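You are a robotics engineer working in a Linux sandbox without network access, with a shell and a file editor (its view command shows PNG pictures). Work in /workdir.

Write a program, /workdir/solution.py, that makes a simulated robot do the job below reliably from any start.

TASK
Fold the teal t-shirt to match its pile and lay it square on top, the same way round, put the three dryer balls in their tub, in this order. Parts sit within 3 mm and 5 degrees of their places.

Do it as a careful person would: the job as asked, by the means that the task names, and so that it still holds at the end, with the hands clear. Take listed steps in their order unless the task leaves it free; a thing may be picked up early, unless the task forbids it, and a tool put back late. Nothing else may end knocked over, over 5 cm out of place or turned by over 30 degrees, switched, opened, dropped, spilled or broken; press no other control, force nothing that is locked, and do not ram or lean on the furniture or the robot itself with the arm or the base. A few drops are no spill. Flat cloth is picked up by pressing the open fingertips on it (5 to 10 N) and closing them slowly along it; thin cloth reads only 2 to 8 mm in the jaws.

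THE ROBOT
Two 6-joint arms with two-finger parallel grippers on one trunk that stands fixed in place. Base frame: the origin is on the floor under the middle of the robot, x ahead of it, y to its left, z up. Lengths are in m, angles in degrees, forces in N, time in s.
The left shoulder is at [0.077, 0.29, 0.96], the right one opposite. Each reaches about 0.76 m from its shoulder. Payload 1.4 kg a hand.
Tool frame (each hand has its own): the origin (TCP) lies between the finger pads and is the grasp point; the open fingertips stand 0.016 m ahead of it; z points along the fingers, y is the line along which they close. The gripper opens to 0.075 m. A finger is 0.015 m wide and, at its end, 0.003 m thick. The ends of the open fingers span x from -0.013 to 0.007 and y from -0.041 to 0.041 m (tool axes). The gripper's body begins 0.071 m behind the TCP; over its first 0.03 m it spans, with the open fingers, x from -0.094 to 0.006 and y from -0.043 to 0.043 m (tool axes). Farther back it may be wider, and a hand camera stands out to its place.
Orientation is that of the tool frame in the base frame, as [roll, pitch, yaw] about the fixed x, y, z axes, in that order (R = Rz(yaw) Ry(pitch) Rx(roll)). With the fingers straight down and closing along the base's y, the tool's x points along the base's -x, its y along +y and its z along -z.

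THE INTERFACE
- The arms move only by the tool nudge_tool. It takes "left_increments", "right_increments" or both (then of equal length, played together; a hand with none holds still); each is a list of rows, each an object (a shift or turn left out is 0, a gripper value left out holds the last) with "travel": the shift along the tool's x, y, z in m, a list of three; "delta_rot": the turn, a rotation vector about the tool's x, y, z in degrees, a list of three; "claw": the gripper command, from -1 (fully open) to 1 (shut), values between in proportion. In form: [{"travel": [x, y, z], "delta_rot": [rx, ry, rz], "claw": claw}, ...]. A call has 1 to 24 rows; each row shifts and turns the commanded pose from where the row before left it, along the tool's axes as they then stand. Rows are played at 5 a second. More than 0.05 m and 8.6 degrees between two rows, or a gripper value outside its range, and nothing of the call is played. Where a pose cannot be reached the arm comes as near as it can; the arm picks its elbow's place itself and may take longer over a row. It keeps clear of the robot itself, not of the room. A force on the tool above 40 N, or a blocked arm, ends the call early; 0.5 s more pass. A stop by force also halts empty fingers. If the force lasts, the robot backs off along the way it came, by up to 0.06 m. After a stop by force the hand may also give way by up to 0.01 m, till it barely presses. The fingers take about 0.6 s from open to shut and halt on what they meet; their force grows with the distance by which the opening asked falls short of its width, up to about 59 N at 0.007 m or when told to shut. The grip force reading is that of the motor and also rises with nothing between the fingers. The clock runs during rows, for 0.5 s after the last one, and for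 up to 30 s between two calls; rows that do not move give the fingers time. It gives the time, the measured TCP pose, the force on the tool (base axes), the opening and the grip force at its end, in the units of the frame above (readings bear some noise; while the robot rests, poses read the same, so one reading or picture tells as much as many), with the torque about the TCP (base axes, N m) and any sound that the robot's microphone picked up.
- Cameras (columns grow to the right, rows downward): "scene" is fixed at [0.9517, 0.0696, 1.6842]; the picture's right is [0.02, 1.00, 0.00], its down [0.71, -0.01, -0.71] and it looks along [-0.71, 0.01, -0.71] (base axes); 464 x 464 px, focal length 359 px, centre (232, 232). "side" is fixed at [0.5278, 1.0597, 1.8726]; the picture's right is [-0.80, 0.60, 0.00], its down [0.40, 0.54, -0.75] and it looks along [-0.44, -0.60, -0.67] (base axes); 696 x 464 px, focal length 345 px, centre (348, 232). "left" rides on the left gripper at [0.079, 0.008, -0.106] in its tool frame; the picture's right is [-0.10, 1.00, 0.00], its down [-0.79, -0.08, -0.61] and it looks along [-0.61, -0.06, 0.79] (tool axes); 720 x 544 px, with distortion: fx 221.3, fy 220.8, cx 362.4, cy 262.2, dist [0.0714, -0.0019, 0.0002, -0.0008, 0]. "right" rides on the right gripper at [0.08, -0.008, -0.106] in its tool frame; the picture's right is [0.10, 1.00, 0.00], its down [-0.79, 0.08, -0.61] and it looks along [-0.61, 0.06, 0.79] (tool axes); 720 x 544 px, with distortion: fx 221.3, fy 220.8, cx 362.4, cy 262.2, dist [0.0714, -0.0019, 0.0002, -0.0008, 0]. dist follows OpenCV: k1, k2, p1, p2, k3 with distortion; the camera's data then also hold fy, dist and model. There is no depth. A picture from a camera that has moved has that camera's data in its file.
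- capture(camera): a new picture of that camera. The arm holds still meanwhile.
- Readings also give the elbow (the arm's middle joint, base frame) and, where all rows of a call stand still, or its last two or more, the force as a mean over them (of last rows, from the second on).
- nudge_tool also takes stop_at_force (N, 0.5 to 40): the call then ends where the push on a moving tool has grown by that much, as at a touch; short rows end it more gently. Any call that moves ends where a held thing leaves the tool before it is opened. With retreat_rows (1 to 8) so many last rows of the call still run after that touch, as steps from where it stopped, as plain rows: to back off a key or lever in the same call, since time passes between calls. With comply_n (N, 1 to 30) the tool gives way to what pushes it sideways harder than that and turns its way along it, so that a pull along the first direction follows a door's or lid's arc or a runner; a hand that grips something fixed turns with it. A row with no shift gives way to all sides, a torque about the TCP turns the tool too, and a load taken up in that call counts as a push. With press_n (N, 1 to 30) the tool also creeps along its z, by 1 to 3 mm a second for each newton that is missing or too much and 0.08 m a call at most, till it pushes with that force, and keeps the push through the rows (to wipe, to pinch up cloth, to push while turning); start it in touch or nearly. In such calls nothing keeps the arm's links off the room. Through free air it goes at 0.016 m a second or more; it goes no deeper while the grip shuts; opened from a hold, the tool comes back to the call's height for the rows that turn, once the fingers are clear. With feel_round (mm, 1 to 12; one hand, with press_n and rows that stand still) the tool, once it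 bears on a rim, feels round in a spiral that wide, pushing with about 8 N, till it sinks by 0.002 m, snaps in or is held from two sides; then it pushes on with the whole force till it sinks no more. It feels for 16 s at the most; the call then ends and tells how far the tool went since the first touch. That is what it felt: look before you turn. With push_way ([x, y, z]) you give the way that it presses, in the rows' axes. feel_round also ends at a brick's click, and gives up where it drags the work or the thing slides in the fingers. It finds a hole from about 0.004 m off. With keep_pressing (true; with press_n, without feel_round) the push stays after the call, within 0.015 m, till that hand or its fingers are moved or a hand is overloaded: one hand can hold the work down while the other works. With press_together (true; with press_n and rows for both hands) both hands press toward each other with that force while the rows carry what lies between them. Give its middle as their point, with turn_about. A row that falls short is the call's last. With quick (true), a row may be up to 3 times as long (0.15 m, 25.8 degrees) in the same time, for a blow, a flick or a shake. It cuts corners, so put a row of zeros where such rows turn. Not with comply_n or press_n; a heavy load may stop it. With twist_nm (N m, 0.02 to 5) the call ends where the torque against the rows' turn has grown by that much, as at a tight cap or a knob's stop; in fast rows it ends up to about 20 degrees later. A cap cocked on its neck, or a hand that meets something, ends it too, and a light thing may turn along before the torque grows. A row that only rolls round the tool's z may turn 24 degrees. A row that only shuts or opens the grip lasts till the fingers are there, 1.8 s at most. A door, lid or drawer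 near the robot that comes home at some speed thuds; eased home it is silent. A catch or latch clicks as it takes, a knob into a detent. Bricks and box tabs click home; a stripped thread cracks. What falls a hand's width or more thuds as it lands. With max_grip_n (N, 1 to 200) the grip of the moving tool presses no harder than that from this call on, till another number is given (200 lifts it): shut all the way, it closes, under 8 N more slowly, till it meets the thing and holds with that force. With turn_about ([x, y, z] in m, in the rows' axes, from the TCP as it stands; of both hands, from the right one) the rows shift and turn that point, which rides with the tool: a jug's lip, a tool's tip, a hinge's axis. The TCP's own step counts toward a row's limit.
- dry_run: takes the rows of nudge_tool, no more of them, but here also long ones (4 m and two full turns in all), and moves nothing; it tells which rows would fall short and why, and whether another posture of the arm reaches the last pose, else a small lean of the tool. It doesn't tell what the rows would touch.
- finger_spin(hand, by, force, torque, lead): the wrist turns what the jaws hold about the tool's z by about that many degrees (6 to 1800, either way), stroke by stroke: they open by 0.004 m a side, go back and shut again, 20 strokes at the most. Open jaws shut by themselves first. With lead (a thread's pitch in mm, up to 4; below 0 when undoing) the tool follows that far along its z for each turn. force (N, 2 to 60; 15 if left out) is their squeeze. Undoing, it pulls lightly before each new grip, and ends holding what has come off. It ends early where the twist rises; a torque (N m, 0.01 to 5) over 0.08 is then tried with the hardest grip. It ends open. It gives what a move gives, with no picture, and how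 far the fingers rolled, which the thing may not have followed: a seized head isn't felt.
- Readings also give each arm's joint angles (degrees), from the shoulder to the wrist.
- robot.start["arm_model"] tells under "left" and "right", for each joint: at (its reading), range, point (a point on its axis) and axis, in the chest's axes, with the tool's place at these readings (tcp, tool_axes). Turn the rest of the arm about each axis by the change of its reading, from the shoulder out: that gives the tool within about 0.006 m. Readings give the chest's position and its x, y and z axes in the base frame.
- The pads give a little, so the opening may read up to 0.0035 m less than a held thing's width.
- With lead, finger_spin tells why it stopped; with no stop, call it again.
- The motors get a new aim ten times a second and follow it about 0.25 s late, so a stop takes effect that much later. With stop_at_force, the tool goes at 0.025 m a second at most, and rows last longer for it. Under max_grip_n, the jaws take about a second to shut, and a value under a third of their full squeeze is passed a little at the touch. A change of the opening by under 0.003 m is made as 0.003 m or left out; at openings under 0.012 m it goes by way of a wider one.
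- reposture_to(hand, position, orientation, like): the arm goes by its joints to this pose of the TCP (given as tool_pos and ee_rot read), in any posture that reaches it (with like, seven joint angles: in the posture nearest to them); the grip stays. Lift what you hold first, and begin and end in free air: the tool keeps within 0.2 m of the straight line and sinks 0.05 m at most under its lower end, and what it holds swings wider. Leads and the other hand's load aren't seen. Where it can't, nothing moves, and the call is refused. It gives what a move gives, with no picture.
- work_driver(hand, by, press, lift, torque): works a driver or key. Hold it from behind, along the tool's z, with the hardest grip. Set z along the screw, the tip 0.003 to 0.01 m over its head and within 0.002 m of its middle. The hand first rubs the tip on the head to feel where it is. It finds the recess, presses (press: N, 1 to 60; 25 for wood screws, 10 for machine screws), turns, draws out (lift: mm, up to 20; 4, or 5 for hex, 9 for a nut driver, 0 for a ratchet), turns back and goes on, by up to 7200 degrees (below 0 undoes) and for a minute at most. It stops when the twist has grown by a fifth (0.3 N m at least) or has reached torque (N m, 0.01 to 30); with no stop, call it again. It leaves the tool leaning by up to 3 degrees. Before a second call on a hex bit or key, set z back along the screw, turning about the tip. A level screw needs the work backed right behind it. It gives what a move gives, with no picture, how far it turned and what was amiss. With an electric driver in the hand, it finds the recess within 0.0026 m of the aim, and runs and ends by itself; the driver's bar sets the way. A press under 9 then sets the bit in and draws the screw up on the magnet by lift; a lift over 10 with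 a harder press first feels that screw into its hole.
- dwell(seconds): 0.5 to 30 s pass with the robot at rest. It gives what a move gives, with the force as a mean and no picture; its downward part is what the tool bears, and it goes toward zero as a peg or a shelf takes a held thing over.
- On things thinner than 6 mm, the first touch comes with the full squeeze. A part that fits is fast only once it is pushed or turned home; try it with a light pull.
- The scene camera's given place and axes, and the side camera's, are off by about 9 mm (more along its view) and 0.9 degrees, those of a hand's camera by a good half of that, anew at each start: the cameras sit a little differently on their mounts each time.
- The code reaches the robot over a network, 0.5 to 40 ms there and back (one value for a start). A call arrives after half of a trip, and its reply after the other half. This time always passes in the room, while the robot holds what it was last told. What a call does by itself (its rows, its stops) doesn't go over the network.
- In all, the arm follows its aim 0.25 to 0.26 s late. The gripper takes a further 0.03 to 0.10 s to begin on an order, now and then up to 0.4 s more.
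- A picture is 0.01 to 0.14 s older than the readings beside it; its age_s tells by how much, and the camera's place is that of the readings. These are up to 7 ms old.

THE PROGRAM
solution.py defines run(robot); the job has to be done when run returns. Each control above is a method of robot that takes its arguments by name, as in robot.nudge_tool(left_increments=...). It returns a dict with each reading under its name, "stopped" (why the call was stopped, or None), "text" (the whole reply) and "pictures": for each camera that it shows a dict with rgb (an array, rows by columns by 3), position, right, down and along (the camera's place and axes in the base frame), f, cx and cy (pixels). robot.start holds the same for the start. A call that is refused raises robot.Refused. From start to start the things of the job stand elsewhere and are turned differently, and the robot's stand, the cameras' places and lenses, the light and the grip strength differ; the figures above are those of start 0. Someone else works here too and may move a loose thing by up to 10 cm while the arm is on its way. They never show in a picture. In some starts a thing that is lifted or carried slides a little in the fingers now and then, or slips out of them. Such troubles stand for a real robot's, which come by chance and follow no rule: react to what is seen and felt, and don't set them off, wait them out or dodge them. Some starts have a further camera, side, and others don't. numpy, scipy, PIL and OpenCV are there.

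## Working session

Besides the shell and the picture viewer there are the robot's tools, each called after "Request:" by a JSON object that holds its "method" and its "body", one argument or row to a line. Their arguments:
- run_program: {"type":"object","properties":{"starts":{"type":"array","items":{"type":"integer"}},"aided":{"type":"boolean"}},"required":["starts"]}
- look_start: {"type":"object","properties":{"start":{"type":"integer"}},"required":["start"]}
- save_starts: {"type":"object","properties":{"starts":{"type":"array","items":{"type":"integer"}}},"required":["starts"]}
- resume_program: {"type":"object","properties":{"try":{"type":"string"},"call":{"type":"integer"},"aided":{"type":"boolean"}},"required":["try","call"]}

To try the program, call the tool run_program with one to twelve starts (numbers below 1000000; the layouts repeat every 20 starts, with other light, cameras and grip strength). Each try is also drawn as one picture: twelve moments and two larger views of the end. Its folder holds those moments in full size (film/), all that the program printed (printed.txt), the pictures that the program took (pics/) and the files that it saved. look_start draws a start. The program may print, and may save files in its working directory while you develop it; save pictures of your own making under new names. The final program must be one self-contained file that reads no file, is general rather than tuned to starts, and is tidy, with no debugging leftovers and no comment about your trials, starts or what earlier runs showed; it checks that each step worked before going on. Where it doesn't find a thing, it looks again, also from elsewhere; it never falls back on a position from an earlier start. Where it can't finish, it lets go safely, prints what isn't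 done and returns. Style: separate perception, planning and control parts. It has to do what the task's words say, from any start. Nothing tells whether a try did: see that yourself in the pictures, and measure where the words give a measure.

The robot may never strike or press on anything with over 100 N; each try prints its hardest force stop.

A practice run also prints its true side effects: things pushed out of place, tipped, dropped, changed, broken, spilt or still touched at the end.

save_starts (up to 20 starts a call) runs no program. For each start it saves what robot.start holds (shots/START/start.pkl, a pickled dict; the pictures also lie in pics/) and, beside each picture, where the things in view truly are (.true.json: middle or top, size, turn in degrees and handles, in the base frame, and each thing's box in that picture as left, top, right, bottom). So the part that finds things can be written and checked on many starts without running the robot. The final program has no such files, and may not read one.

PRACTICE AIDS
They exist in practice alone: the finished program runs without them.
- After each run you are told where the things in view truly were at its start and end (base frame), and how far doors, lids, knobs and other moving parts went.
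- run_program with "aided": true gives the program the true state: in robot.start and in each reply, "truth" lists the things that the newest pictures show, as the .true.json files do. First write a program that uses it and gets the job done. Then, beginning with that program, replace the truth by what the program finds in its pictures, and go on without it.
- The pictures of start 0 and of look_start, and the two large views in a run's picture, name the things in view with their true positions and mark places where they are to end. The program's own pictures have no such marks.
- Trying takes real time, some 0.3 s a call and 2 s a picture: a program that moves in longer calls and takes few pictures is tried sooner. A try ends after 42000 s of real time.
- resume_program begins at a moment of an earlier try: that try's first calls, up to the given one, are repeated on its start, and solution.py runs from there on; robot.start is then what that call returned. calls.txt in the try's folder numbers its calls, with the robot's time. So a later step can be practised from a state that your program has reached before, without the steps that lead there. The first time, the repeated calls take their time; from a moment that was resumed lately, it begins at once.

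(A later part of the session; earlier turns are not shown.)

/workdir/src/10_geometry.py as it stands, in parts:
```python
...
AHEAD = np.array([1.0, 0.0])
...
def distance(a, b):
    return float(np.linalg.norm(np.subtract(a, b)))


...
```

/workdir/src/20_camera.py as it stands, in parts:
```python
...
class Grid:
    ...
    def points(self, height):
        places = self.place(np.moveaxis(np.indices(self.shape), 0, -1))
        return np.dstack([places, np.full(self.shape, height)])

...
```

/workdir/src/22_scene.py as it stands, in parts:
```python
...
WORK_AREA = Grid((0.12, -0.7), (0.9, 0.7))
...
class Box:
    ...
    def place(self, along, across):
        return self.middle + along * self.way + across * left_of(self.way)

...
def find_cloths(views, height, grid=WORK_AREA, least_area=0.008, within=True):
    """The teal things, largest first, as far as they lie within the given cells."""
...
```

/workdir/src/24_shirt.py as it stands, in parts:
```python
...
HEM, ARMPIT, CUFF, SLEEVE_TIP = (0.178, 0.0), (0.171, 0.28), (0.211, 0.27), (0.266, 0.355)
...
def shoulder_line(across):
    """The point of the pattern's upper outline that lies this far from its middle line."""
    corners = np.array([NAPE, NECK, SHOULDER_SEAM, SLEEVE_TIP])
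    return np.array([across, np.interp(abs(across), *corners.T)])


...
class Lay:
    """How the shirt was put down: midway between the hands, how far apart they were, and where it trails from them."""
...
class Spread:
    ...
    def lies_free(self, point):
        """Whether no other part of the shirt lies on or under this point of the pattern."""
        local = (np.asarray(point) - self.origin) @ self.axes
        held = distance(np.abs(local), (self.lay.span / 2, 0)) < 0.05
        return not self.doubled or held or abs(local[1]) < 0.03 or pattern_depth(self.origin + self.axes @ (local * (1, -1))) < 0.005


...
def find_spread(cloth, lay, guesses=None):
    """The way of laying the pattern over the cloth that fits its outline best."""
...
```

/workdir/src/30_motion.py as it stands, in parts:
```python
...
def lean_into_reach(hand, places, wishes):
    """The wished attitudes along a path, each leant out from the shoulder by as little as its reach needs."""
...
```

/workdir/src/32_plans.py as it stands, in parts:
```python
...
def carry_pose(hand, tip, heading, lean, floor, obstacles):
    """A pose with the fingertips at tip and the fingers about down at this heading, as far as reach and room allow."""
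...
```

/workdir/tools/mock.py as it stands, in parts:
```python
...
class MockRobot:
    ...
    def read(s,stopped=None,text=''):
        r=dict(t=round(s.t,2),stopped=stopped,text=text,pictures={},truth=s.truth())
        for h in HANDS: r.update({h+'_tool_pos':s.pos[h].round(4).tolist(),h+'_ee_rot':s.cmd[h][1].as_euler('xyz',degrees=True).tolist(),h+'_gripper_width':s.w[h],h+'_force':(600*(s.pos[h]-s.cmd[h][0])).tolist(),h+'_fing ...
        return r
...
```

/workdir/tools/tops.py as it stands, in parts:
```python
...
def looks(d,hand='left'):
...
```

View /workdir/view/s.png

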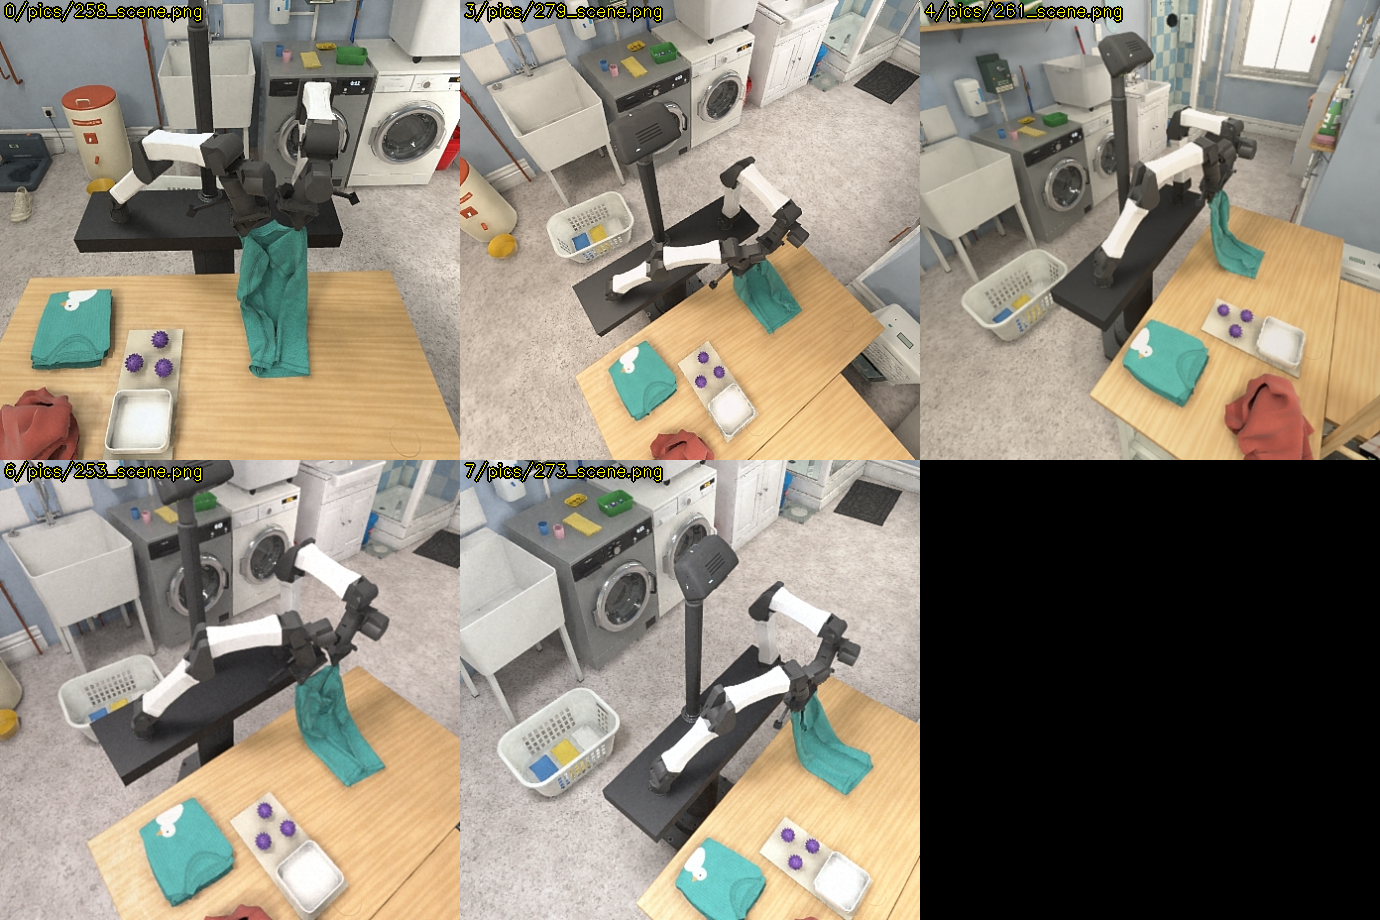

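```bash
cd /workdir
cp -r src src_ctx5; python - <<'E'
__name__='x'; exec(open('/workdir/tools/tops.py').read())
for hand,y in (('left',0.38),('left',0.42),('right',0.05)):
  for hd in (0,-40,40):
    row=[]
    for x in (0.15,0.17,0.19,0.21):
        for z in (1.14,1.2,1.26):
            try:
                p,w=carry_pose(hand,np.array([x,y,z]),hd,0,0.74,[]); t=lean_into_reach(hand,p[None],Rotation.concatenate([w]))[0]
                row.append('%3.0f'%np.degrees(np.arccos(-t.as_matrix()[2,2])))
            except Trouble: row.append(' --')
        row.append('|')
    print(hand,y,hd,' '.join(row))
import re,ast
for d in sorted(glob.glob('runs/009_start*')):
    N=open(d+'/notes.txt').read().split('\n')
    for a,b,P in looks(d):
        if 'lay_flat' not in a.stack: continue
        l=[x for x in N if 'carried' in x and int(x.split()[0])<a.n][-1]; D=ast.literal_eval('{'+l.split('} {')[1].split('}')[0]+'}')
        lay=Lay((np.array(D['left'])+D['right'])[:2]/2,D['left'][1]-D['right'][1],-AHEAD)
        c=find_cloths([a,b],0.744,within=(WORK_AREA.points(0)[...,1]>-0.2)&(WORK_AREA.points(0)[...,0]>0.214))[0]; s=find_spread(c,lay)
        Q=np.array([s.place(np.array(q)*(k,1)) for q in (HEM,(0.255,0.35)) for k in (-1,1)]+[s.place((0,0.465))])
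        e=[min(distance(P[i,:2],q) for q in Q[[[0,1],[0,1],[2,3],[2,3],[4]][i]]) for i in range(5)]
        print(d[14:],a.n,'ov %.2f shr %.2f'%(s.overlap,s.shrink),'err',(np.array(e)*1000).round(),'freeH',[int(s.lies_free(np.array(HEM)*(k,1))) for k in(-1,1)],'freeS',[''.join(str(int(s.lies_free(shoulder_line(k*u)))) for u in (0.13,0.16,0.19,0.22,0.245)) for k in (-1,1)],'print %.0f'%(c.printed.sum()*0.04))
E
```

```text
left 0.38 0  --  --  -- |  --  --  -- |  44  --  -- |  40  52  68 |
left 0.38 -40  --  --  -- |  --  --  -- |  --  --  -- |  42  --  -- |
left 0.38 40  48  --  -- |  46  58  -- |  42  54  -- |  40  52  64 |
left 0.42 0  --  --  -- |  42  --  -- |  40  52  68 |  36  50  62 |
left 0.42 -40  --  --  -- |  --  --  -- |  42  --  -- |  38  50  64 |
left 0.42 40  42  56  -- |  40  52  64 |  38  50  62 |  36  50  60 |
right 0.05 0  28  40  50 |  30  40  50 |  30  40  52 |  30  40  52 |
right 0.05 -40  28  38  48 |  28  38  48 |  28  38  48 |  28  38  48 |
right 0.05 40  32  44  56 |  32  44  56 |  32  44  56 |  34  44  58 |
0 75 ov 0.82 shr 0.90 err [74. 94. 77. 49. 39.] freeH [1, 0] freeS ['11111', '11111'] print 0
1 75 ov 0.82 shr 0.87 err [21. 37.  6. 83. 83.] freeH [0, 1] freeS ['01111', '11111'] print 0
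1 161 ov 0.80 shr 0.85 err [39. 15. 11. 31. 38.] freeH [1, 1] freeS ['11111', '11110'] print 0
1 218 ov 0.80 shr 0.85 err [ 22.   3. 189.  16.   3.] freeH [1, 1] freeS ['11111', '11111'] print 0
13 78 ov 0.79 shr 0.89 err [280.  38.  19.  47.  10.] freeH [1, 1] freeS ['11111', '11111'] print 45
13 151 ov 0.85 shr 0.95 err [ 9.  3.  4.  9. 54.] freeH [1, 1] freeS ['00011', '00001'] print 0
13 198 ov 0.93 shr 0.89 err [ 6. 29. 22. 22. 10.] freeH [1, 1] freeS ['11111', '00000'] print 0
16 75 ov 0.83 shr 0.95 err [15. 96. 46. 24. 18.] freeH [1, 0] freeS ['11111', '11111'] print 0
16 269 ov 0.89 shr 0.99 err [  4.  11.  34.  17. 162.] freeH [1, 1] freeS ['00111', '00011'] print 0
2 75 ov 0.88 shr 0.90 err [20. 31. 12. 16.  9.] freeH [0, 1] freeS ['01111', '11111'] print 0
2 128 ov 0.89 shr 0.92 err [ 18.  28. 132.  45.   2.] freeH [1, 1] freeS ['11111', '11111'] print 0
2 173 ov 0.79 shr 0.85 err [ 15.  27.  16. 210.  30.] freeH [1, 1] freeS ['11100', '11111'] print 0
2 230 ov 0.89 shr 0.92 err [23. 33. 26. 48. 47.] freeH [1, 1] freeS ['11110', '01111'] print 31
3 74 ov 0.85 shr 0.94 err [16. 52. 91. 10. 12.] freeH [1, 0] freeS ['11111', '01111'] print 0
4 75 ov 0.83 shr 0.87 err [ 14. 130. 100.  32.  12.] freeH [1, 0] freeS ['11111', '01111'] print 0
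5 85 ov 0.84 shr 0.85 err [55. 11.  2.  6. 22.] freeH [1, 1] freeS ['11111', '00011'] print 0
5 154 ov 0.85 shr 0.95 err [54. 35. 24. 43. 14.] freeH [1, 0] freeS ['11111', '11111'] print 0
5 229 ov 0.84 shr 0.90 err [ 20. 235.  17.  29.  14.] freeH [1, 0] freeS ['11111', '11111'] print 0
6 76 ov 0.85 shr 0.90 err [45. 55. 21.  9.  6.] freeH [0, 1] freeS ['01111', '11111'] print 0
7 93 ov 0.85 shr 0.99 err [ 69. 101.  45.   9.  10.] freeH [0, 1] freeS ['01111', '11111'] print 0
8 76 ov 0.80 shr 0.85 err [61. 59. 40. 21. 14.] freeH [1, 1] freeS ['11111', '11111'] print 0
8 121 ov 0.84 shr 0.90 err [43. 55. 51. 23. 34.] freeH [0, 1] freeS ['11111', '11111'] print 38
8 174 ov 0.91 shr 1.00 err [27. 81. 42. 21. 10.] freeH [1, 0] freeS ['11111', '11111'] print 0
9 75 ov 0.82 shr 0.93 err [53. 86. 40. 16. 16.] freeH [1, 0] freeS ['11111', '11011'] print 0
```

```bash
cd /workdir; ls; wc -l src/*.py tools/*.py exp/*.py; cat src/00* src/10_geometry.py src/20_camera.py
```

```text
exp
pics
runs
shots
solution.py
src
src_ctx4
src_ctx5
start0
tools
view
    60 src/10_geometry.py
   204 src/20_camera.py
   222 src/22_scene.py
   163 src/24_shirt.py
   152 src/30_motion.py
   187 src/32_plans.py
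   127 src/40_control.py
   285 src/50_handling.py
   361 src/60_job.py
     7 tools/build.py
    14 tools/cam.py
    87 tools/dev.py
    23 tools/harness.py
    27 tools/manh_test.py
    13 tools/manh_test2.py
    33 tools/manh_test3.py
   181 tools/mock.py
    14 tools/mockrun.py
    15 tools/mont.py
    37 tools/offline.py
    19 tools/pinches.py
    13 tools/t_scene.py
    37 tools/tops.py
    53 tools/truepose.py
    24 tools/viewsearch.py
   142 exp/b2.py
    55 exp/c1.py
    51 exp/p1.py
     4 exp/v1.py
  2610 total
"""Fold the teal t-shirt, lay it on its pile, then put the three dryer balls in their tub."""
from contextlib import suppress
from dataclasses import dataclass, replace

import cv2
import numpy as np
from scipy import ndimage
from scipy.optimize import least_squares
from scipy.spatial.transform import Rotation, Slerp

HANDS = ("left", "right")
OTHER = {"left": "right", "right": "left"}
AHEAD = np.array([1.0, 0.0])


class Trouble(Exception):
    """A step did not come off."""


class OutOfReach(Trouble):
    """A hand cannot get at what it is to take."""


# ======================================================================================
# Geometry
# ======================================================================================

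def unit(vector):
    vector = np.asarray(vector, float)
    return vector / max(np.linalg.norm(vector), 1e-9)


def distance(a, b):
    return float(np.linalg.norm(np.subtract(a, b)))


def heading_of(vector):
    return float(np.degrees(np.arctan2(vector[1], vector[0])))


def way_of(heading):
    return np.array([np.cos(np.radians(heading)), np.sin(np.radians(heading))])


def left_of(way):
    return np.array([-way[1], way[0]])


def wrap(angle, period=360.0):
    return (angle + period / 2) % period - period / 2


def at(place, height):
    return np.array([place[0], place[1], height], float)


def attitude(heading=0.0, lean=0.0, roll=0.0):
    """Fingers down, leant out toward the heading, then rolled. Unrolled jaws close across the heading."""
    angles = np.stack(np.broadcast_arrays(heading, np.negative(lean), roll), -1)
    return Rotation.from_euler("ZYZ", angles, degrees=True) * Rotation.from_euler("y", 180, degrees=True)


# ======================================================================================
# Perception: the hand cameras and the view from above
# ======================================================================================

WOOD_RED, WOOD_BLUE = 0.19, -0.33


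class View:
    """A hand camera's picture, and the camera's pose."""

    def __init__(self, picture, tcp, turn, opening):
        self.rgb = balanced(np.asarray(picture["rgb"]))
        self.lens = np.array([[picture["f"], 0, picture["cx"]], [0, picture.get("fy", picture["f"]), picture["cy"]], [0, 0, 1]])
        self.dist = np.array(picture.get("dist", np.zeros(5)), float)
        self.axes = np.array([picture["right"], picture["down"], picture["along"]], float)
        self.position = np.array(picture["position"], float)
        self.tcp, self.turn, self.opening = tcp, turn, opening

    def pixels(self, points):
        local = (np.asarray(points, float) - self.position) @ self.axes.T
        flat = local[..., :2] / np.maximum(local[..., 2:], 1e-3)
        square = np.minimum((flat ** 2).sum(-1, keepdims=True), 9.0)
        return flat * (1 + self.dist[0] * square + self.dist[1] * square ** 2) * self.lens.diagonal()[:2] + self.lens[:2, 2]

    def rays(self, pixels):
        flat = cv2.undistortPointsIter(np.asarray(pixels, float).reshape(-1, 1, 2), self.lens, self.dist, None, None,
                                       (cv2.TERM_CRITERIA_COUNT, 25, 0)).reshape(-1, 2)
        rays = np.column_stack([flat, np.ones(len(flat))]) @ self.axes
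        return rays / np.linalg.norm(rays, axis=1, keepdims=True)

    def fingertips(self, shift=0.0):
        tips = np.array([[0.005, side * (self.opening / 2 + 0.0015), 0.014] for side in (-1, 1)])
        return self.pixels(self.tcp + self.turn.apply(tips - shift))

    def hand_mask(self):
        """The part of the picture that the camera's own hand covers."""
        mask = np.zeros(self.rgb.shape[:2], np.uint8)
        width = 80 + 1000 * self.opening
        for tip, side in zip(self.fingertips(), (-1, 1)):
            finger = np.array([(-7, -5), (7, -7), (width, 115), (width, 320), (-24, 320), (-22, 110)]) * (side, 1)
            cv2.fillPoly(mask, [np.round(tip + finger).astype(np.int32)], 1)
        mask[340:, 225:535] = 1
        return mask > 0

    def sample(self, points):
        """Colours at a grid of points, and which of them this view really shows."""
        pixels = (self.pixels(points) - 0.5).astype(np.float32)
        return (cv2.remap(self.rgb, pixels, None, cv2.INTER_LINEAR, borderMode=cv2.BORDER_REPLICATE),
                cv2.remap((~self.hand_mask()).astype(np.uint8), pixels, None, cv2.INTER_NEAREST) > 0)

    def correct(self, mount_error, tilt):
        """Shift the camera on its mount, and turn the whole hand about its fingers."""
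        self.position = self.tcp + tilt.apply(self.position + self.turn.apply(mount_error) - self.tcp)
        self.axes, self.turn = tilt.apply(self.axes), tilt * self.turn


def find_mount_error(views):
    """How far the camera sits off its given place on the hand, from where the open fingertips show."""
    view = views[0]
    brightest = np.max([v.rgb.max(-1) for v in views], axis=0).astype(float)
    found = []
    for column, row in view.fingertips().astype(int):
        window = brightest[row - 22:row + 23, column - 22:column + 23]
        finger = np.argwhere(window < (window.min() + np.median(window[:6])) / 2)
        top = finger[:, 0].min()
        found.append([column - 21.5 + finger[finger[:, 0] <= top + 1, 1].mean(), row - 22 + top])

    def misfit(shift):
        return np.r_[(view.fingertips(shift) - found).ravel(), shift / 0.004]

    shift = least_squares(misfit, np.zeros(3), x_scale=0.001).x
    return shift if np.linalg.norm(shift) < 0.016 else np.zeros(3)


def find_tilt(view, guess, doubt):
    """The turn that makes the straight edges in the picture upright, or level and square to the robot."""
    segments = cv2.createLineSegmentDetector().detect(cv2.cvtColor(view.rgb, cv2.COLOR_RGB2GRAY))[0]
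    if segments is None:
        return guess
    segments = segments.reshape(-1, 2, 2) + 0.5
    lengths = np.linalg.norm(segments[:, 0] - segments[:, 1], axis=1)
    columns, rows = np.clip(segments.mean(1), 0, np.array(view.rgb.shape[1::-1]) - 1).astype(int).T
    keep = (lengths > 14) & ~view.hand_mask()[rows, columns]
    if keep.sum() < 10:
        return guess
    segments, lengths = segments[keep], lengths[keep]
    normals = np.cross(view.rays(segments[:, 0]), view.rays(segments[:, 1]))
    normals /= np.linalg.norm(normals, axis=1, keepdims=True)
    offsets = np.stack(np.meshgrid(*[np.radians(np.linspace(-doubt, doubt, 13))] * 3), -1).reshape(-1, 3)
    trials = Rotation.from_rotvec(offsets) * guess
    misses = np.abs(trials.as_matrix() @ normals.T).min(1)
    tilt = trials[(np.exp(-0.5 * (misses / 0.02) ** 2) @ lengths).argmax()]
    noise = 0.004 + 0.18 / lengths
    stiffness = (3 / np.radians(doubt)) ** 2
    for width in (3, 2, 1.5, 1, 1, 1, 1):
        turned = tilt.apply(normals)
        along = np.eye(3)[np.abs(turned).argmin(1)]
        miss, slope = (turned * along).sum(1), np.cross(turned, along)
        weighted = slope.T / noise ** 2 / (1 + (miss / (width * noise)) ** 2) ** 2
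        pull = weighted @ miss + stiffness * (tilt * guess.inv()).as_rotvec()
        tilt = Rotation.from_rotvec(-np.linalg.solve(weighted @ slope + stiffness * np.eye(3), pull)) * tilt
    return tilt


def chroma(rgb):
    """How much redder, and how much bluer, than green each pixel is, as logarithms."""
    logs = np.log(rgb.astype(np.float32) + 8)
    return logs[..., 0] - logs[..., 1], logs[..., 2] - logs[..., 1]


def balanced(rgb):
    """The picture with its red and blue scaled so that the wooden top has the same tint under any colour cast."""
    few = rgb[::4, ::4]
    red, blue = chroma(few)
    wood = (red > 0) & (red < 0.4) & (blue < -0.18) & (blue > -0.6) & (few[..., 1] > 90) & (few[..., 0] < 248)
    if wood.mean() < 0.02:
        return np.ascontiguousarray(rgb)
    gains = np.exp([WOOD_RED - np.median(red[wood]), 0, WOOD_BLUE - np.median(blue[wood])])
    return np.clip(rgb * gains, 0, 255).astype(np.uint8)


def is_teal(rgb):
    red, blue = chroma(rgb)
    return (red < -0.17) & (blue > -0.35) & (blue < 0.12) & (rgb[..., 1] > 30)


def is_wood(rgb):
    red, blue = chroma(rgb)
    return (red > -0.1) & (red < 0.4) & (blue < WOOD_BLUE + 0.1) & (blue > -0.6) & (rgb[..., 1] > 70)


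def is_purple(rgb):
    red, blue = chroma(rgb)
    return (blue > 0.22) & (red > 0.05)


def is_white(rgb):
    red, blue = chroma(rgb)
    return (np.abs(red) < 0.17) & (np.abs(blue) < 0.16) & (rgb[..., 1] > 110)


class Grid:
    """Square cells over a level area; arrays on it have x along their rows' index and y along their columns'."""

    def __init__(self, low, high, step=0.002):
        self.low, self.step = np.array(low, float), step
        self.shape = tuple(np.round((np.array(high) - self.low) / step).astype(int) + 1)

    def points(self, height):
        places = self.place(np.moveaxis(np.indices(self.shape), 0, -1))
        return np.dstack([places, np.full(self.shape, height)])

    def place(self, cells):
        return self.low + np.asarray(cells) * self.step

    def cell(self, places):
        return np.round((np.asarray(places)[..., :2] - self.low) / self.step).astype(int)

    def value(self, array, places):
        cells = np.clip(self.cell(places), 0, np.array(self.shape) - 1)
        return array[cells[..., 0], cells[..., 1]]

    def disc(self, radius):
        return cv2.getStructuringElement(cv2.MORPH_ELLIPSE, (2 * round(radius / self.step) + 1,) * 2)

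    def paint(self, corners):
        mask = np.zeros(self.shape, np.uint8)
        cv2.fillPoly(mask, [np.round((np.asarray(corners) - self.low)[:, ::-1] / self.step * 8).astype(np.int32)], 1, shift=3)
        return mask > 0


class Eyes:
    """Takes pictures with the hand cameras and puts their poses right, since the wrists' readings are degrees off."""

    def __init__(self, robot, arms):
        self.robot, self.arms = robot, arms
        self.mount_error = {hand: np.zeros(3) for hand in HANDS}
        self.usual_tilt = {}

    def shoot(self, hand):
        self.arms.settle()
        picture = self.robot.capture(camera=hand)["pictures"][hand]
        return View(picture, self.arms.place(hand), self.arms.turn(hand), self.arms.opening(hand))

    def calibrate(self, hand, views):
        self.mount_error[hand] = find_mount_error(views)
        tilts = []
        for view in views:
            tilt = find_tilt(view, Rotation.identity(), 8.0)
            tilts.append(self.arm_swing(hand, view).inv().apply(tilt.as_rotvec()))
            view.correct(self.mount_error[hand], tilt)
        self.usual_tilt[hand] = np.median(tilts, axis=0)

    def look(self, hand):
        view = self.shoot(hand)
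        guess = Rotation.from_rotvec(self.arm_swing(hand, view).apply(self.usual_tilt[hand]))
        view.correct(self.mount_error[hand], find_tilt(view, guess, 4.0))
        return view

    @staticmethod
    def arm_swing(hand, view):
        return Rotation.from_euler("z", bearing(hand, view.tcp + view.turn.apply(WRIST_IN_TOOL)), degrees=True)cat: 'src/00*': No such file or directory
```

```bash
cd /workdir; cat src/22_scene.py src/24_shirt.py
```

```text
# ======================================================================================
# Perception: the table and the things on it
# ======================================================================================

WORK_AREA = Grid((0.12, -0.7), (0.9, 0.7))
BALL_RADIUS = 0.0245
BALL_HEIGHT, RIM_HEIGHT = 0.033, 0.049  # of the balls' middles and of the tub's rim, over the table


@dataclass
class Box:
    """A level rectangle: its middle, the way of its length, length, width and height above the floor."""
    middle: np.ndarray
    way: np.ndarray
    length: float
    width: float
    height: float

    def place(self, along, across):
        return self.middle + along * self.way + across * left_of(self.way)

    def local(self, places):
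        return (np.asarray(places)[..., :2] - self.middle) @ np.column_stack([self.way, left_of(self.way)])

    def corners(self, margin=0.0):
        return np.array([self.place(a * (self.length / 2 + margin), b * (self.width / 2 + margin))
                         for a, b in ((-1, -1), (-1, 1), (1, 1), (1, -1))])

    def outside(self, places):
        """How far outside the rectangle places are; below 0 inside."""
        return (np.abs(self.local(places)) - (self.length / 2, self.width / 2)).max(-1)


@dataclass
class Table:
    """The top's height, its near and left edges, where its free part ends on the right, and the board that lies there."""
    height: float
    near: float
    left: float
    right: float
    board: np.ndarray

    def cells(self, grid):
        places = grid.points(0)
        return (places[..., 0] > self.near - 0.004) & (places[..., 1] < self.left + 0.004)


@dataclass
class Cloth:
    """A teal thing from above: the cells that it covers, those of its white print, the cells in sight, and its height."""
    grid: Grid
    mask: np.ndarray
    printed: np.ndarray = None
    seen: np.ndarray = None
    height: float = 0.0

    @property
    def places(self):
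        return places_of(self.grid, self.mask)

    @property
    def area(self):
        return self.mask.sum() * self.grid.step ** 2

    @property
    def rim(self):
        contours = cv2.findContours(self.mask.astype(np.uint8), cv2.RETR_EXTERNAL, cv2.CHAIN_APPROX_NONE)[0]
        return self.grid.place(max(contours, key=len)[:, 0, ::-1])

    @property
    def shows_print(self):
        return self.printed.sum() * self.grid.step ** 2 > 0.0002

    def match(self, box):
        """The share of their joint area that both the cloth and the rectangle cover."""
        shape = self.grid.paint(box.corners())
        return (self.mask & shape).sum() / (self.mask | shape).sum()


def blobs(grid, mask, least_area):
    """The connected parts of a mask, largest first."""
    _, labels, stats, _ = cv2.connectedComponentsWithStats(mask.astype(np.uint8))
    order = 1 + np.argsort(-stats[1:, cv2.CC_STAT_AREA])
    return [labels == index for index in order if stats[index, cv2.CC_STAT_AREA] * grid.step ** 2 > least_area]


def morph(grid, mask, operation, radius):
    return cv2.morphologyEx(mask.astype(np.uint8), operation, grid.disc(radius)) > 0


def places_of(grid, mask):
    return grid.place(np.argwhere(mask))


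def hull_of(grid, mask):
    return grid.paint(cv2.convexHull(places_of(grid, mask).astype(np.float32))[:, 0])


def from_above(views, grid, height):
    """The views blended into one picture of a level plane, the steepest counting most; and the cells in sight."""
    points = grid.points(height)
    total, weights = np.zeros(points.shape), np.zeros(grid.shape)
    for view in views:
        rgb, shown = view.sample(points)
        steepness = (view.position[2] - height) / np.linalg.norm(points - view.position, axis=-1)
        weight = steepness ** 12 * np.minimum(ndimage.distance_transform_edt(shown) * grid.step, 0.03)
        total += rgb * weight[..., None]
        weights += weight
    return (total / np.maximum(weights, 1e-30)[..., None]).astype(np.uint8), weights > 0


def find_height(views, grid, heights, test):
    """The height at which the views agree best about what passes a colour test."""
    def discord(height):
        samples = [view.sample(grid.points(height)) for view in views]
        shown = np.sum([shown for _, shown in samples], axis=0)
        passed = np.sum([test(rgb) & shown for rgb, shown in samples], axis=0)
        return (passed * (shown - passed)).sum() / max((passed * (shown - 1)).sum(), 1) if (passed > 1).any() else 1.0

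    return float(min(heights, key=discord))


def box_along(places, way, height, trim=0.015):
    """The rectangle that places fill, its length along way; small bumps on its sides are left out."""
    axes = np.column_stack([way, left_of(way)])
    low, high = np.quantile(places @ axes, [trim, 1 - trim], axis=0)
    return Box(axes @ (low + high) / 2, np.asarray(way, float), *((high - low) / (1 - 2 * trim)), height)


def box_around(places, toward, height):
    """The smallest such rectangle whose length lies about along toward."""
    boxes = [box_along(places[::3], way_of(heading_of(toward) + turn), height) for turn in np.arange(-45.0, 45.0)]
    return min(boxes, key=lambda box: box.length * box.width)


def find_table_height(views):
    coarse = Grid((0.15, -0.7), (0.9, 0.7), 0.006)
    height = find_height(views, coarse, np.arange(0.6, 0.9, 0.02), is_wood)
    return find_height(views, coarse, height + np.arange(-0.02, 0.021, 0.004), is_wood)


def find_table(views, height):
    """The table's free part, which ends on the right at the board with the balls; None if it is not in sight."""
    grid = WORK_AREA
    rgb, seen = from_above(views, grid, height)
    bare = seen & (is_wood(rgb) | is_teal(rgb))
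    parts = blobs(grid, morph(grid, morph(grid, bare, cv2.MORPH_CLOSE, 0.004), cv2.MORPH_OPEN, 0.006), 0.2)
    if not parts:
        return None
    top = parts[0]
    near = grid.low[0] + grid.step * np.quantile(top.argmax(0)[top.any(0)], 0.2)
    rows = top[grid.cell([near + 0.1, 0])[0]:grid.cell([near + 0.5, 0])[0]]
    left = grid.low[1] + grid.step * np.median(rows.shape[1] - 1 - rows[:, ::-1].argmax(1))
    things = blobs(grid, morph(grid, seen & ~top, cv2.MORPH_OPEN, 0.02), 0.01)
    boards = [thing for thing in things if (thing & is_purple(rgb)).sum() * grid.step ** 2 > BALL_RADIUS ** 2]
    if not boards:
        return None
    board = places_of(grid, boards[0])
    return Table(height, near, left, float(np.quantile(board[:, 1], 0.99)), board.mean(0))


def find_cloths(views, height, grid=WORK_AREA, least_area=0.008, within=True):
    """The teal things, largest first, as far as they lie within the given cells."""
    rgb, seen = from_above(views, grid, height)
    seen = seen & within
    dyed = morph(grid, morph(grid, is_teal(rgb) & seen, cv2.MORPH_CLOSE, 0.002), cv2.MORPH_OPEN, 0.002)
    white = morph(grid, is_white(rgb) & seen, cv2.MORPH_OPEN, 0.004)
    patches = blobs(grid, white, 0.00015)
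    printed = np.zeros(grid.shape, bool)
    for patch in patches:
        rim = morph(grid, patch, cv2.MORPH_DILATE, 0.008) & ~morph(grid, patch, cv2.MORPH_DILATE, 0.004) & seen
        if rim.any() and dyed[rim].mean() > 0.4 and patch.sum() * grid.step ** 2 < 0.012:
            printed |= patch
    joined = dyed | morph(grid, dyed | printed, cv2.MORPH_CLOSE, 0.006) & morph(grid, printed, cv2.MORPH_DILATE, 0.008)
    return [Cloth(grid, ndimage.binary_fill_holes(part), printed & part, seen, height)
            for part in blobs(grid, joined, least_area)]


def find_pile(views, height):
    """The top of the pile, its length pointing from the printed fold to the collar; None if it is not in sight."""
    for cloth in find_cloths(views, height):
        if cloth.shows_print:
            box = box_around(cloth.places, cloth.places.mean(0) - places_of(cloth.grid, cloth.printed).mean(0), height)
            if cloth.match(box) > 0.88 and box.middle[1] < 0:
                return box
    return None


def find_tub(views, table):
    """The rim of the square white tub; None if it is not in sight. Its near side blends with the wall below it."""
    grid, height = WORK_AREA, table.height + RIM_HEIGHT
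    rgb, seen = from_above(views, grid, height)
    rgb = cv2.GaussianBlur(rgb, (0, 0), 1.5)
    wood = blobs(grid, morph(grid, is_wood(rgb) & seen, cv2.MORPH_OPEN, 0.006), 0.02)
    if not wood:
        return None
    red, blue = chroma(rgb)
    white = seen & hull_of(grid, np.any(wood, axis=0)) & (red > -0.12) & (red < 0.3) & (blue > -0.095) & (rgb[..., 1] > 30)
    solid = morph(grid, ndimage.binary_fill_holes(white), cv2.MORPH_OPEN, 0.036)
    for part in blobs(grid, solid, 0.008):
        places = places_of(grid, morph(grid, part, cv2.MORPH_DILATE, 0.008) & white)
        rim = box_along(places[places[:, 0] > places[:, 0].max() - 0.09], np.array([1.0, 0.0]), height)
        if 0.11 < rim.width < 0.17 and distance(rim.middle, table.board) < 0.25:
            return Box(rim.place((rim.length - rim.width) / 2, 0), rim.way, rim.width, rim.width, height)
    return None


def find_balls(views, height, grid=WORK_AREA):
    """Middles of the purple balls, taken to lie at this height."""
    rgb, seen = from_above(views, grid, height)
    depth = ndimage.distance_transform_edt(morph(grid, is_purple(rgb) & seen, cv2.MORPH_CLOSE, 0.004)) * grid.step
    depth = cv2.GaussianBlur(depth, (0, 0), 0.003 / grid.step)
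    balls = []
    while depth.max() > 0.4 * BALL_RADIUS and len(balls) < 6:
        peak = grid.place(np.unravel_index(depth.argmax(), depth.shape))
        apart = np.linalg.norm(grid.points(height)[..., :2] - peak, axis=-1)
        core = depth * (apart < 0.6 * BALL_RADIUS) > 0.7 * depth.max()
        balls.append(at(places_of(grid, core).mean(0), height))
        depth[apart < 1.5 * BALL_RADIUS] = 0
    return balls


# ======================================================================================
# Perception: how the shirt lies
# ======================================================================================

# Half of a t-shirt's pattern: across from its middle line, and up from its hem.
HEM, ARMPIT, CUFF, SLEEVE_TIP = (0.178, 0.0), (0.171, 0.28), (0.211, 0.27), (0.266, 0.355)
SHOULDER_SEAM, NECK, NAPE = (0.149, 0.427), (0.06, 0.475), (0.02, 0.465)
HALF_PATTERN = np.array([HEM, ARMPIT, CUFF, SLEEVE_TIP, SHOULDER_SEAM, NECK, NAPE])
PATTERN = np.vstack([HALF_PATTERN, HALF_PATTERN[::-1] * (-1, 1)])
PATTERN_GRID = Grid((-0.4, -0.15), (0.4, 0.6), 0.003)


def signed_depth(grid, mask):
    """How far inside the mask each cell is; below 0 outside."""
    return (ndimage.distance_transform_edt(mask) - ndimage.distance_transform_edt(~mask)) * grid.step


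PATTERN_DEPTH = signed_depth(PATTERN_GRID, PATTERN_GRID.paint(PATTERN))


def pattern_depth(points):
    return PATTERN_GRID.value(PATTERN_DEPTH, points)


def shoulder_line(across):
    """The point of the pattern's upper outline that lies this far from its middle line."""
    corners = np.array([NAPE, NECK, SHOULDER_SEAM, SLEEVE_TIP])
    return np.array([across, np.interp(abs(across), *corners.T)])


@dataclass
class Lay:
    """How the shirt was put down: midway between the hands, how far apart they were, and where it trails from them."""
    middle: np.ndarray
    span: float
    trail: np.ndarray

    @property
    def axes(self):
        return np.column_stack([left_of(self.trail), self.trail])


@dataclass
class Spread:
    """The pattern laid over the cloth. If doubled, what was beyond the line between the hands has flopped over it."""
    lay: Lay
    origin: np.ndarray
    heading: float
    shrink: float
    doubled: bool
    overlap: float = 0.0

    @property
    def axes(self):
        return np.column_stack([way_of(self.heading), left_of(way_of(self.heading))])

    def place(self, points):
        local = (np.asarray(points) - self.origin) @ self.axes
        local[..., 1] = (np.abs(local[..., 1]) if self.doubled else local[..., 1]) * self.shrink
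        return self.lay.middle + local @ self.lay.axes.T

    def depth(self, local):
        """How far inside the laid pattern places are that are given in the axes of the lay."""
        ahead = pattern_depth(self.origin + local / (1, self.shrink) @ self.axes.T)
        if not self.doubled:
            return ahead
        behind = pattern_depth(self.origin + local / (1, -self.shrink) @ self.axes.T)
        return np.minimum(np.maximum(ahead, behind), local[..., 1] + 0.008)

    def way_at(self, point, way=(0.0, 1.0)):
        """Where a way on the pattern points on the table, at this point of the pattern."""
        return unit(self.place(point) - self.place(point - 0.01 * np.array(way)))

    def outline(self):
        """The rectangle of the body, its length pointing from the hem to the collar, if it lies in one layer."""
        hem, neck = self.place((0.0, 0.0)), self.place((0.0, NECK[1]))
        return Box((hem + neck) / 2, unit(neck - hem), distance(hem, neck), 2 * HEM[0], 0.0)

    def lies_free(self, point):
        """Whether no other part of the shirt lies on or under this point of the pattern."""
        local = (np.asarray(point) - self.origin) @ self.axes
        held = distance(np.abs(local), (self.lay.span / 2, 0)) < 0.05
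        return not self.doubled or held or abs(local[1]) < 0.03 or pattern_depth(self.origin + self.axes @ (local * (1, -1))) < 0.005


def spread_guesses(lay):
    """The ways in which the pattern can be held by two points near its outline that are as far apart as the hands."""
    rim = Cloth(PATTERN_GRID, PATTERN_DEPTH > 0.018).rim[::4]
    for first in rim:
        apart = np.linalg.norm(rim - first, axis=1) - min(lay.span, 0.5)
        for second in rim[(apart > -0.025) & (apart < 0.04) & (rim[:, 0] + first[0] >= -0.01)]:
            for doubled in (True, False):
                yield Spread(lay, (first + second) / 2, heading_of(second - first), 0.95, doubled)


def find_spread(cloth, lay, guesses=None):
    """The way of laying the pattern over the cloth that fits its outline best."""
    def rate(spread, local, covered):
        inside = np.clip(0.5 + spread.depth(local) / 0.015, 0, 1)
        weights = np.where(np.abs(local[:, 0]) > lay.span / 2 + 0.04, 0.5, 1.0)
        spread.overlap = (weights @ (inside * covered)) / (weights @ (inside + covered - inside * covered))
        return spread.overlap

    def probes(step):
        local = Grid((-0.36, -0.14), (0.36, 0.52), step).points(0)[..., :2].reshape(-1, 2)
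        places = lay.middle + local @ lay.axes.T
        seen = cloth.grid.value(cloth.seen, places)
        return local[seen], cloth.grid.value(cloth.mask, places[seen]).astype(float)

    coarse, fine = probes(0.02), probes(0.008)
    results = []
    for best in sorted(guesses or spread_guesses(lay), key=lambda guess: -rate(guess, *coarse))[:8]:
        rate(best, *fine)
        for size in (2, 2, 1, 1, 1, 0.5, 0.5):
            for step in np.vstack([np.eye(4), -np.eye(4)]) * size * (0.005, 0.005, 1.5, 0.015):
                trial = Spread(lay, best.origin + step[:2], best.heading + step[2],
                               float(np.clip(best.shrink + step[3], 0.85, 1.02)), best.doubled)
                best = max(best, trial, key=lambda spread: spread.overlap or rate(spread, *fine))
        results.append(best)
    return max(results, key=lambda spread: spread.overlap)


def find_flat(cloth):
    """The pattern laid over a shirt that lies in one layer, its collar toward the robot."""
    lay = Lay(cloth.places.mean(0) - (0.24, 0), 0.64, np.array([1.0, 0.0]))
    return find_spread(cloth, lay, [Spread(lay, np.array([0.0, up]), heading, 1.0, False)
                                    for up in np.arange(0.42, 0.52, 0.02) for heading in range(165, 196, 5)])


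def find_shift(before, after, cells, reach):
    """How far the cloth in these cells seems shifted from one sighting to the next, and the share that still differs."""
    cells = cells & after.seen
    if cells.sum() < 400:
        return np.zeros(2), 0.0
    stride = 1 + cells.sum() // 1500
    places, covered = places_of(after.grid, cells)[::stride], after.mask[cells][::stride]
    shifts = Grid((-reach, -reach), (reach, reach)).points(0)[..., :2].reshape(-1, 2)
    misfits = np.array([(before.grid.value(before.mask, places - shift) != covered).mean() for shift in shifts])
    best = (misfits + 0.025 * (shifts ** 2).sum(1) / reach ** 2).argmin()
    return shifts[best], float(misfits[best])


def find_drift(before, after):
    """How far the shirt as a whole has shifted between two sightings, judged by the outline that is left unchanged."""
    band = morph(after.grid, after.mask, cv2.MORPH_GRADIENT, 0.008)
    return find_shift(before, after, band, 0.11)


def find_hem(views, strip, expected):
    """How far along the strip's axis its hem lies, which is about at expected; None if no view shows it."""
    middle = strip.place(expected, 0)
    grid, found = Grid(middle - 0.1, middle + 0.1), []
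    for view in views:
        for cloth in find_cloths([view], strip.height, grid, 0.002)[:1]:
            along, across = strip.local(cloth.places).T
            band = along[np.abs(across) < 0.05]
            if len(band) > 300:
                hem = np.quantile(band, 0.02) - 0.002
                if abs(hem - expected) < 0.06 and grid.value(cloth.seen, strip.place(hem - 0.015, 0)):
                    found.append(hem)
    return float(np.mean(found)) if found else None
```

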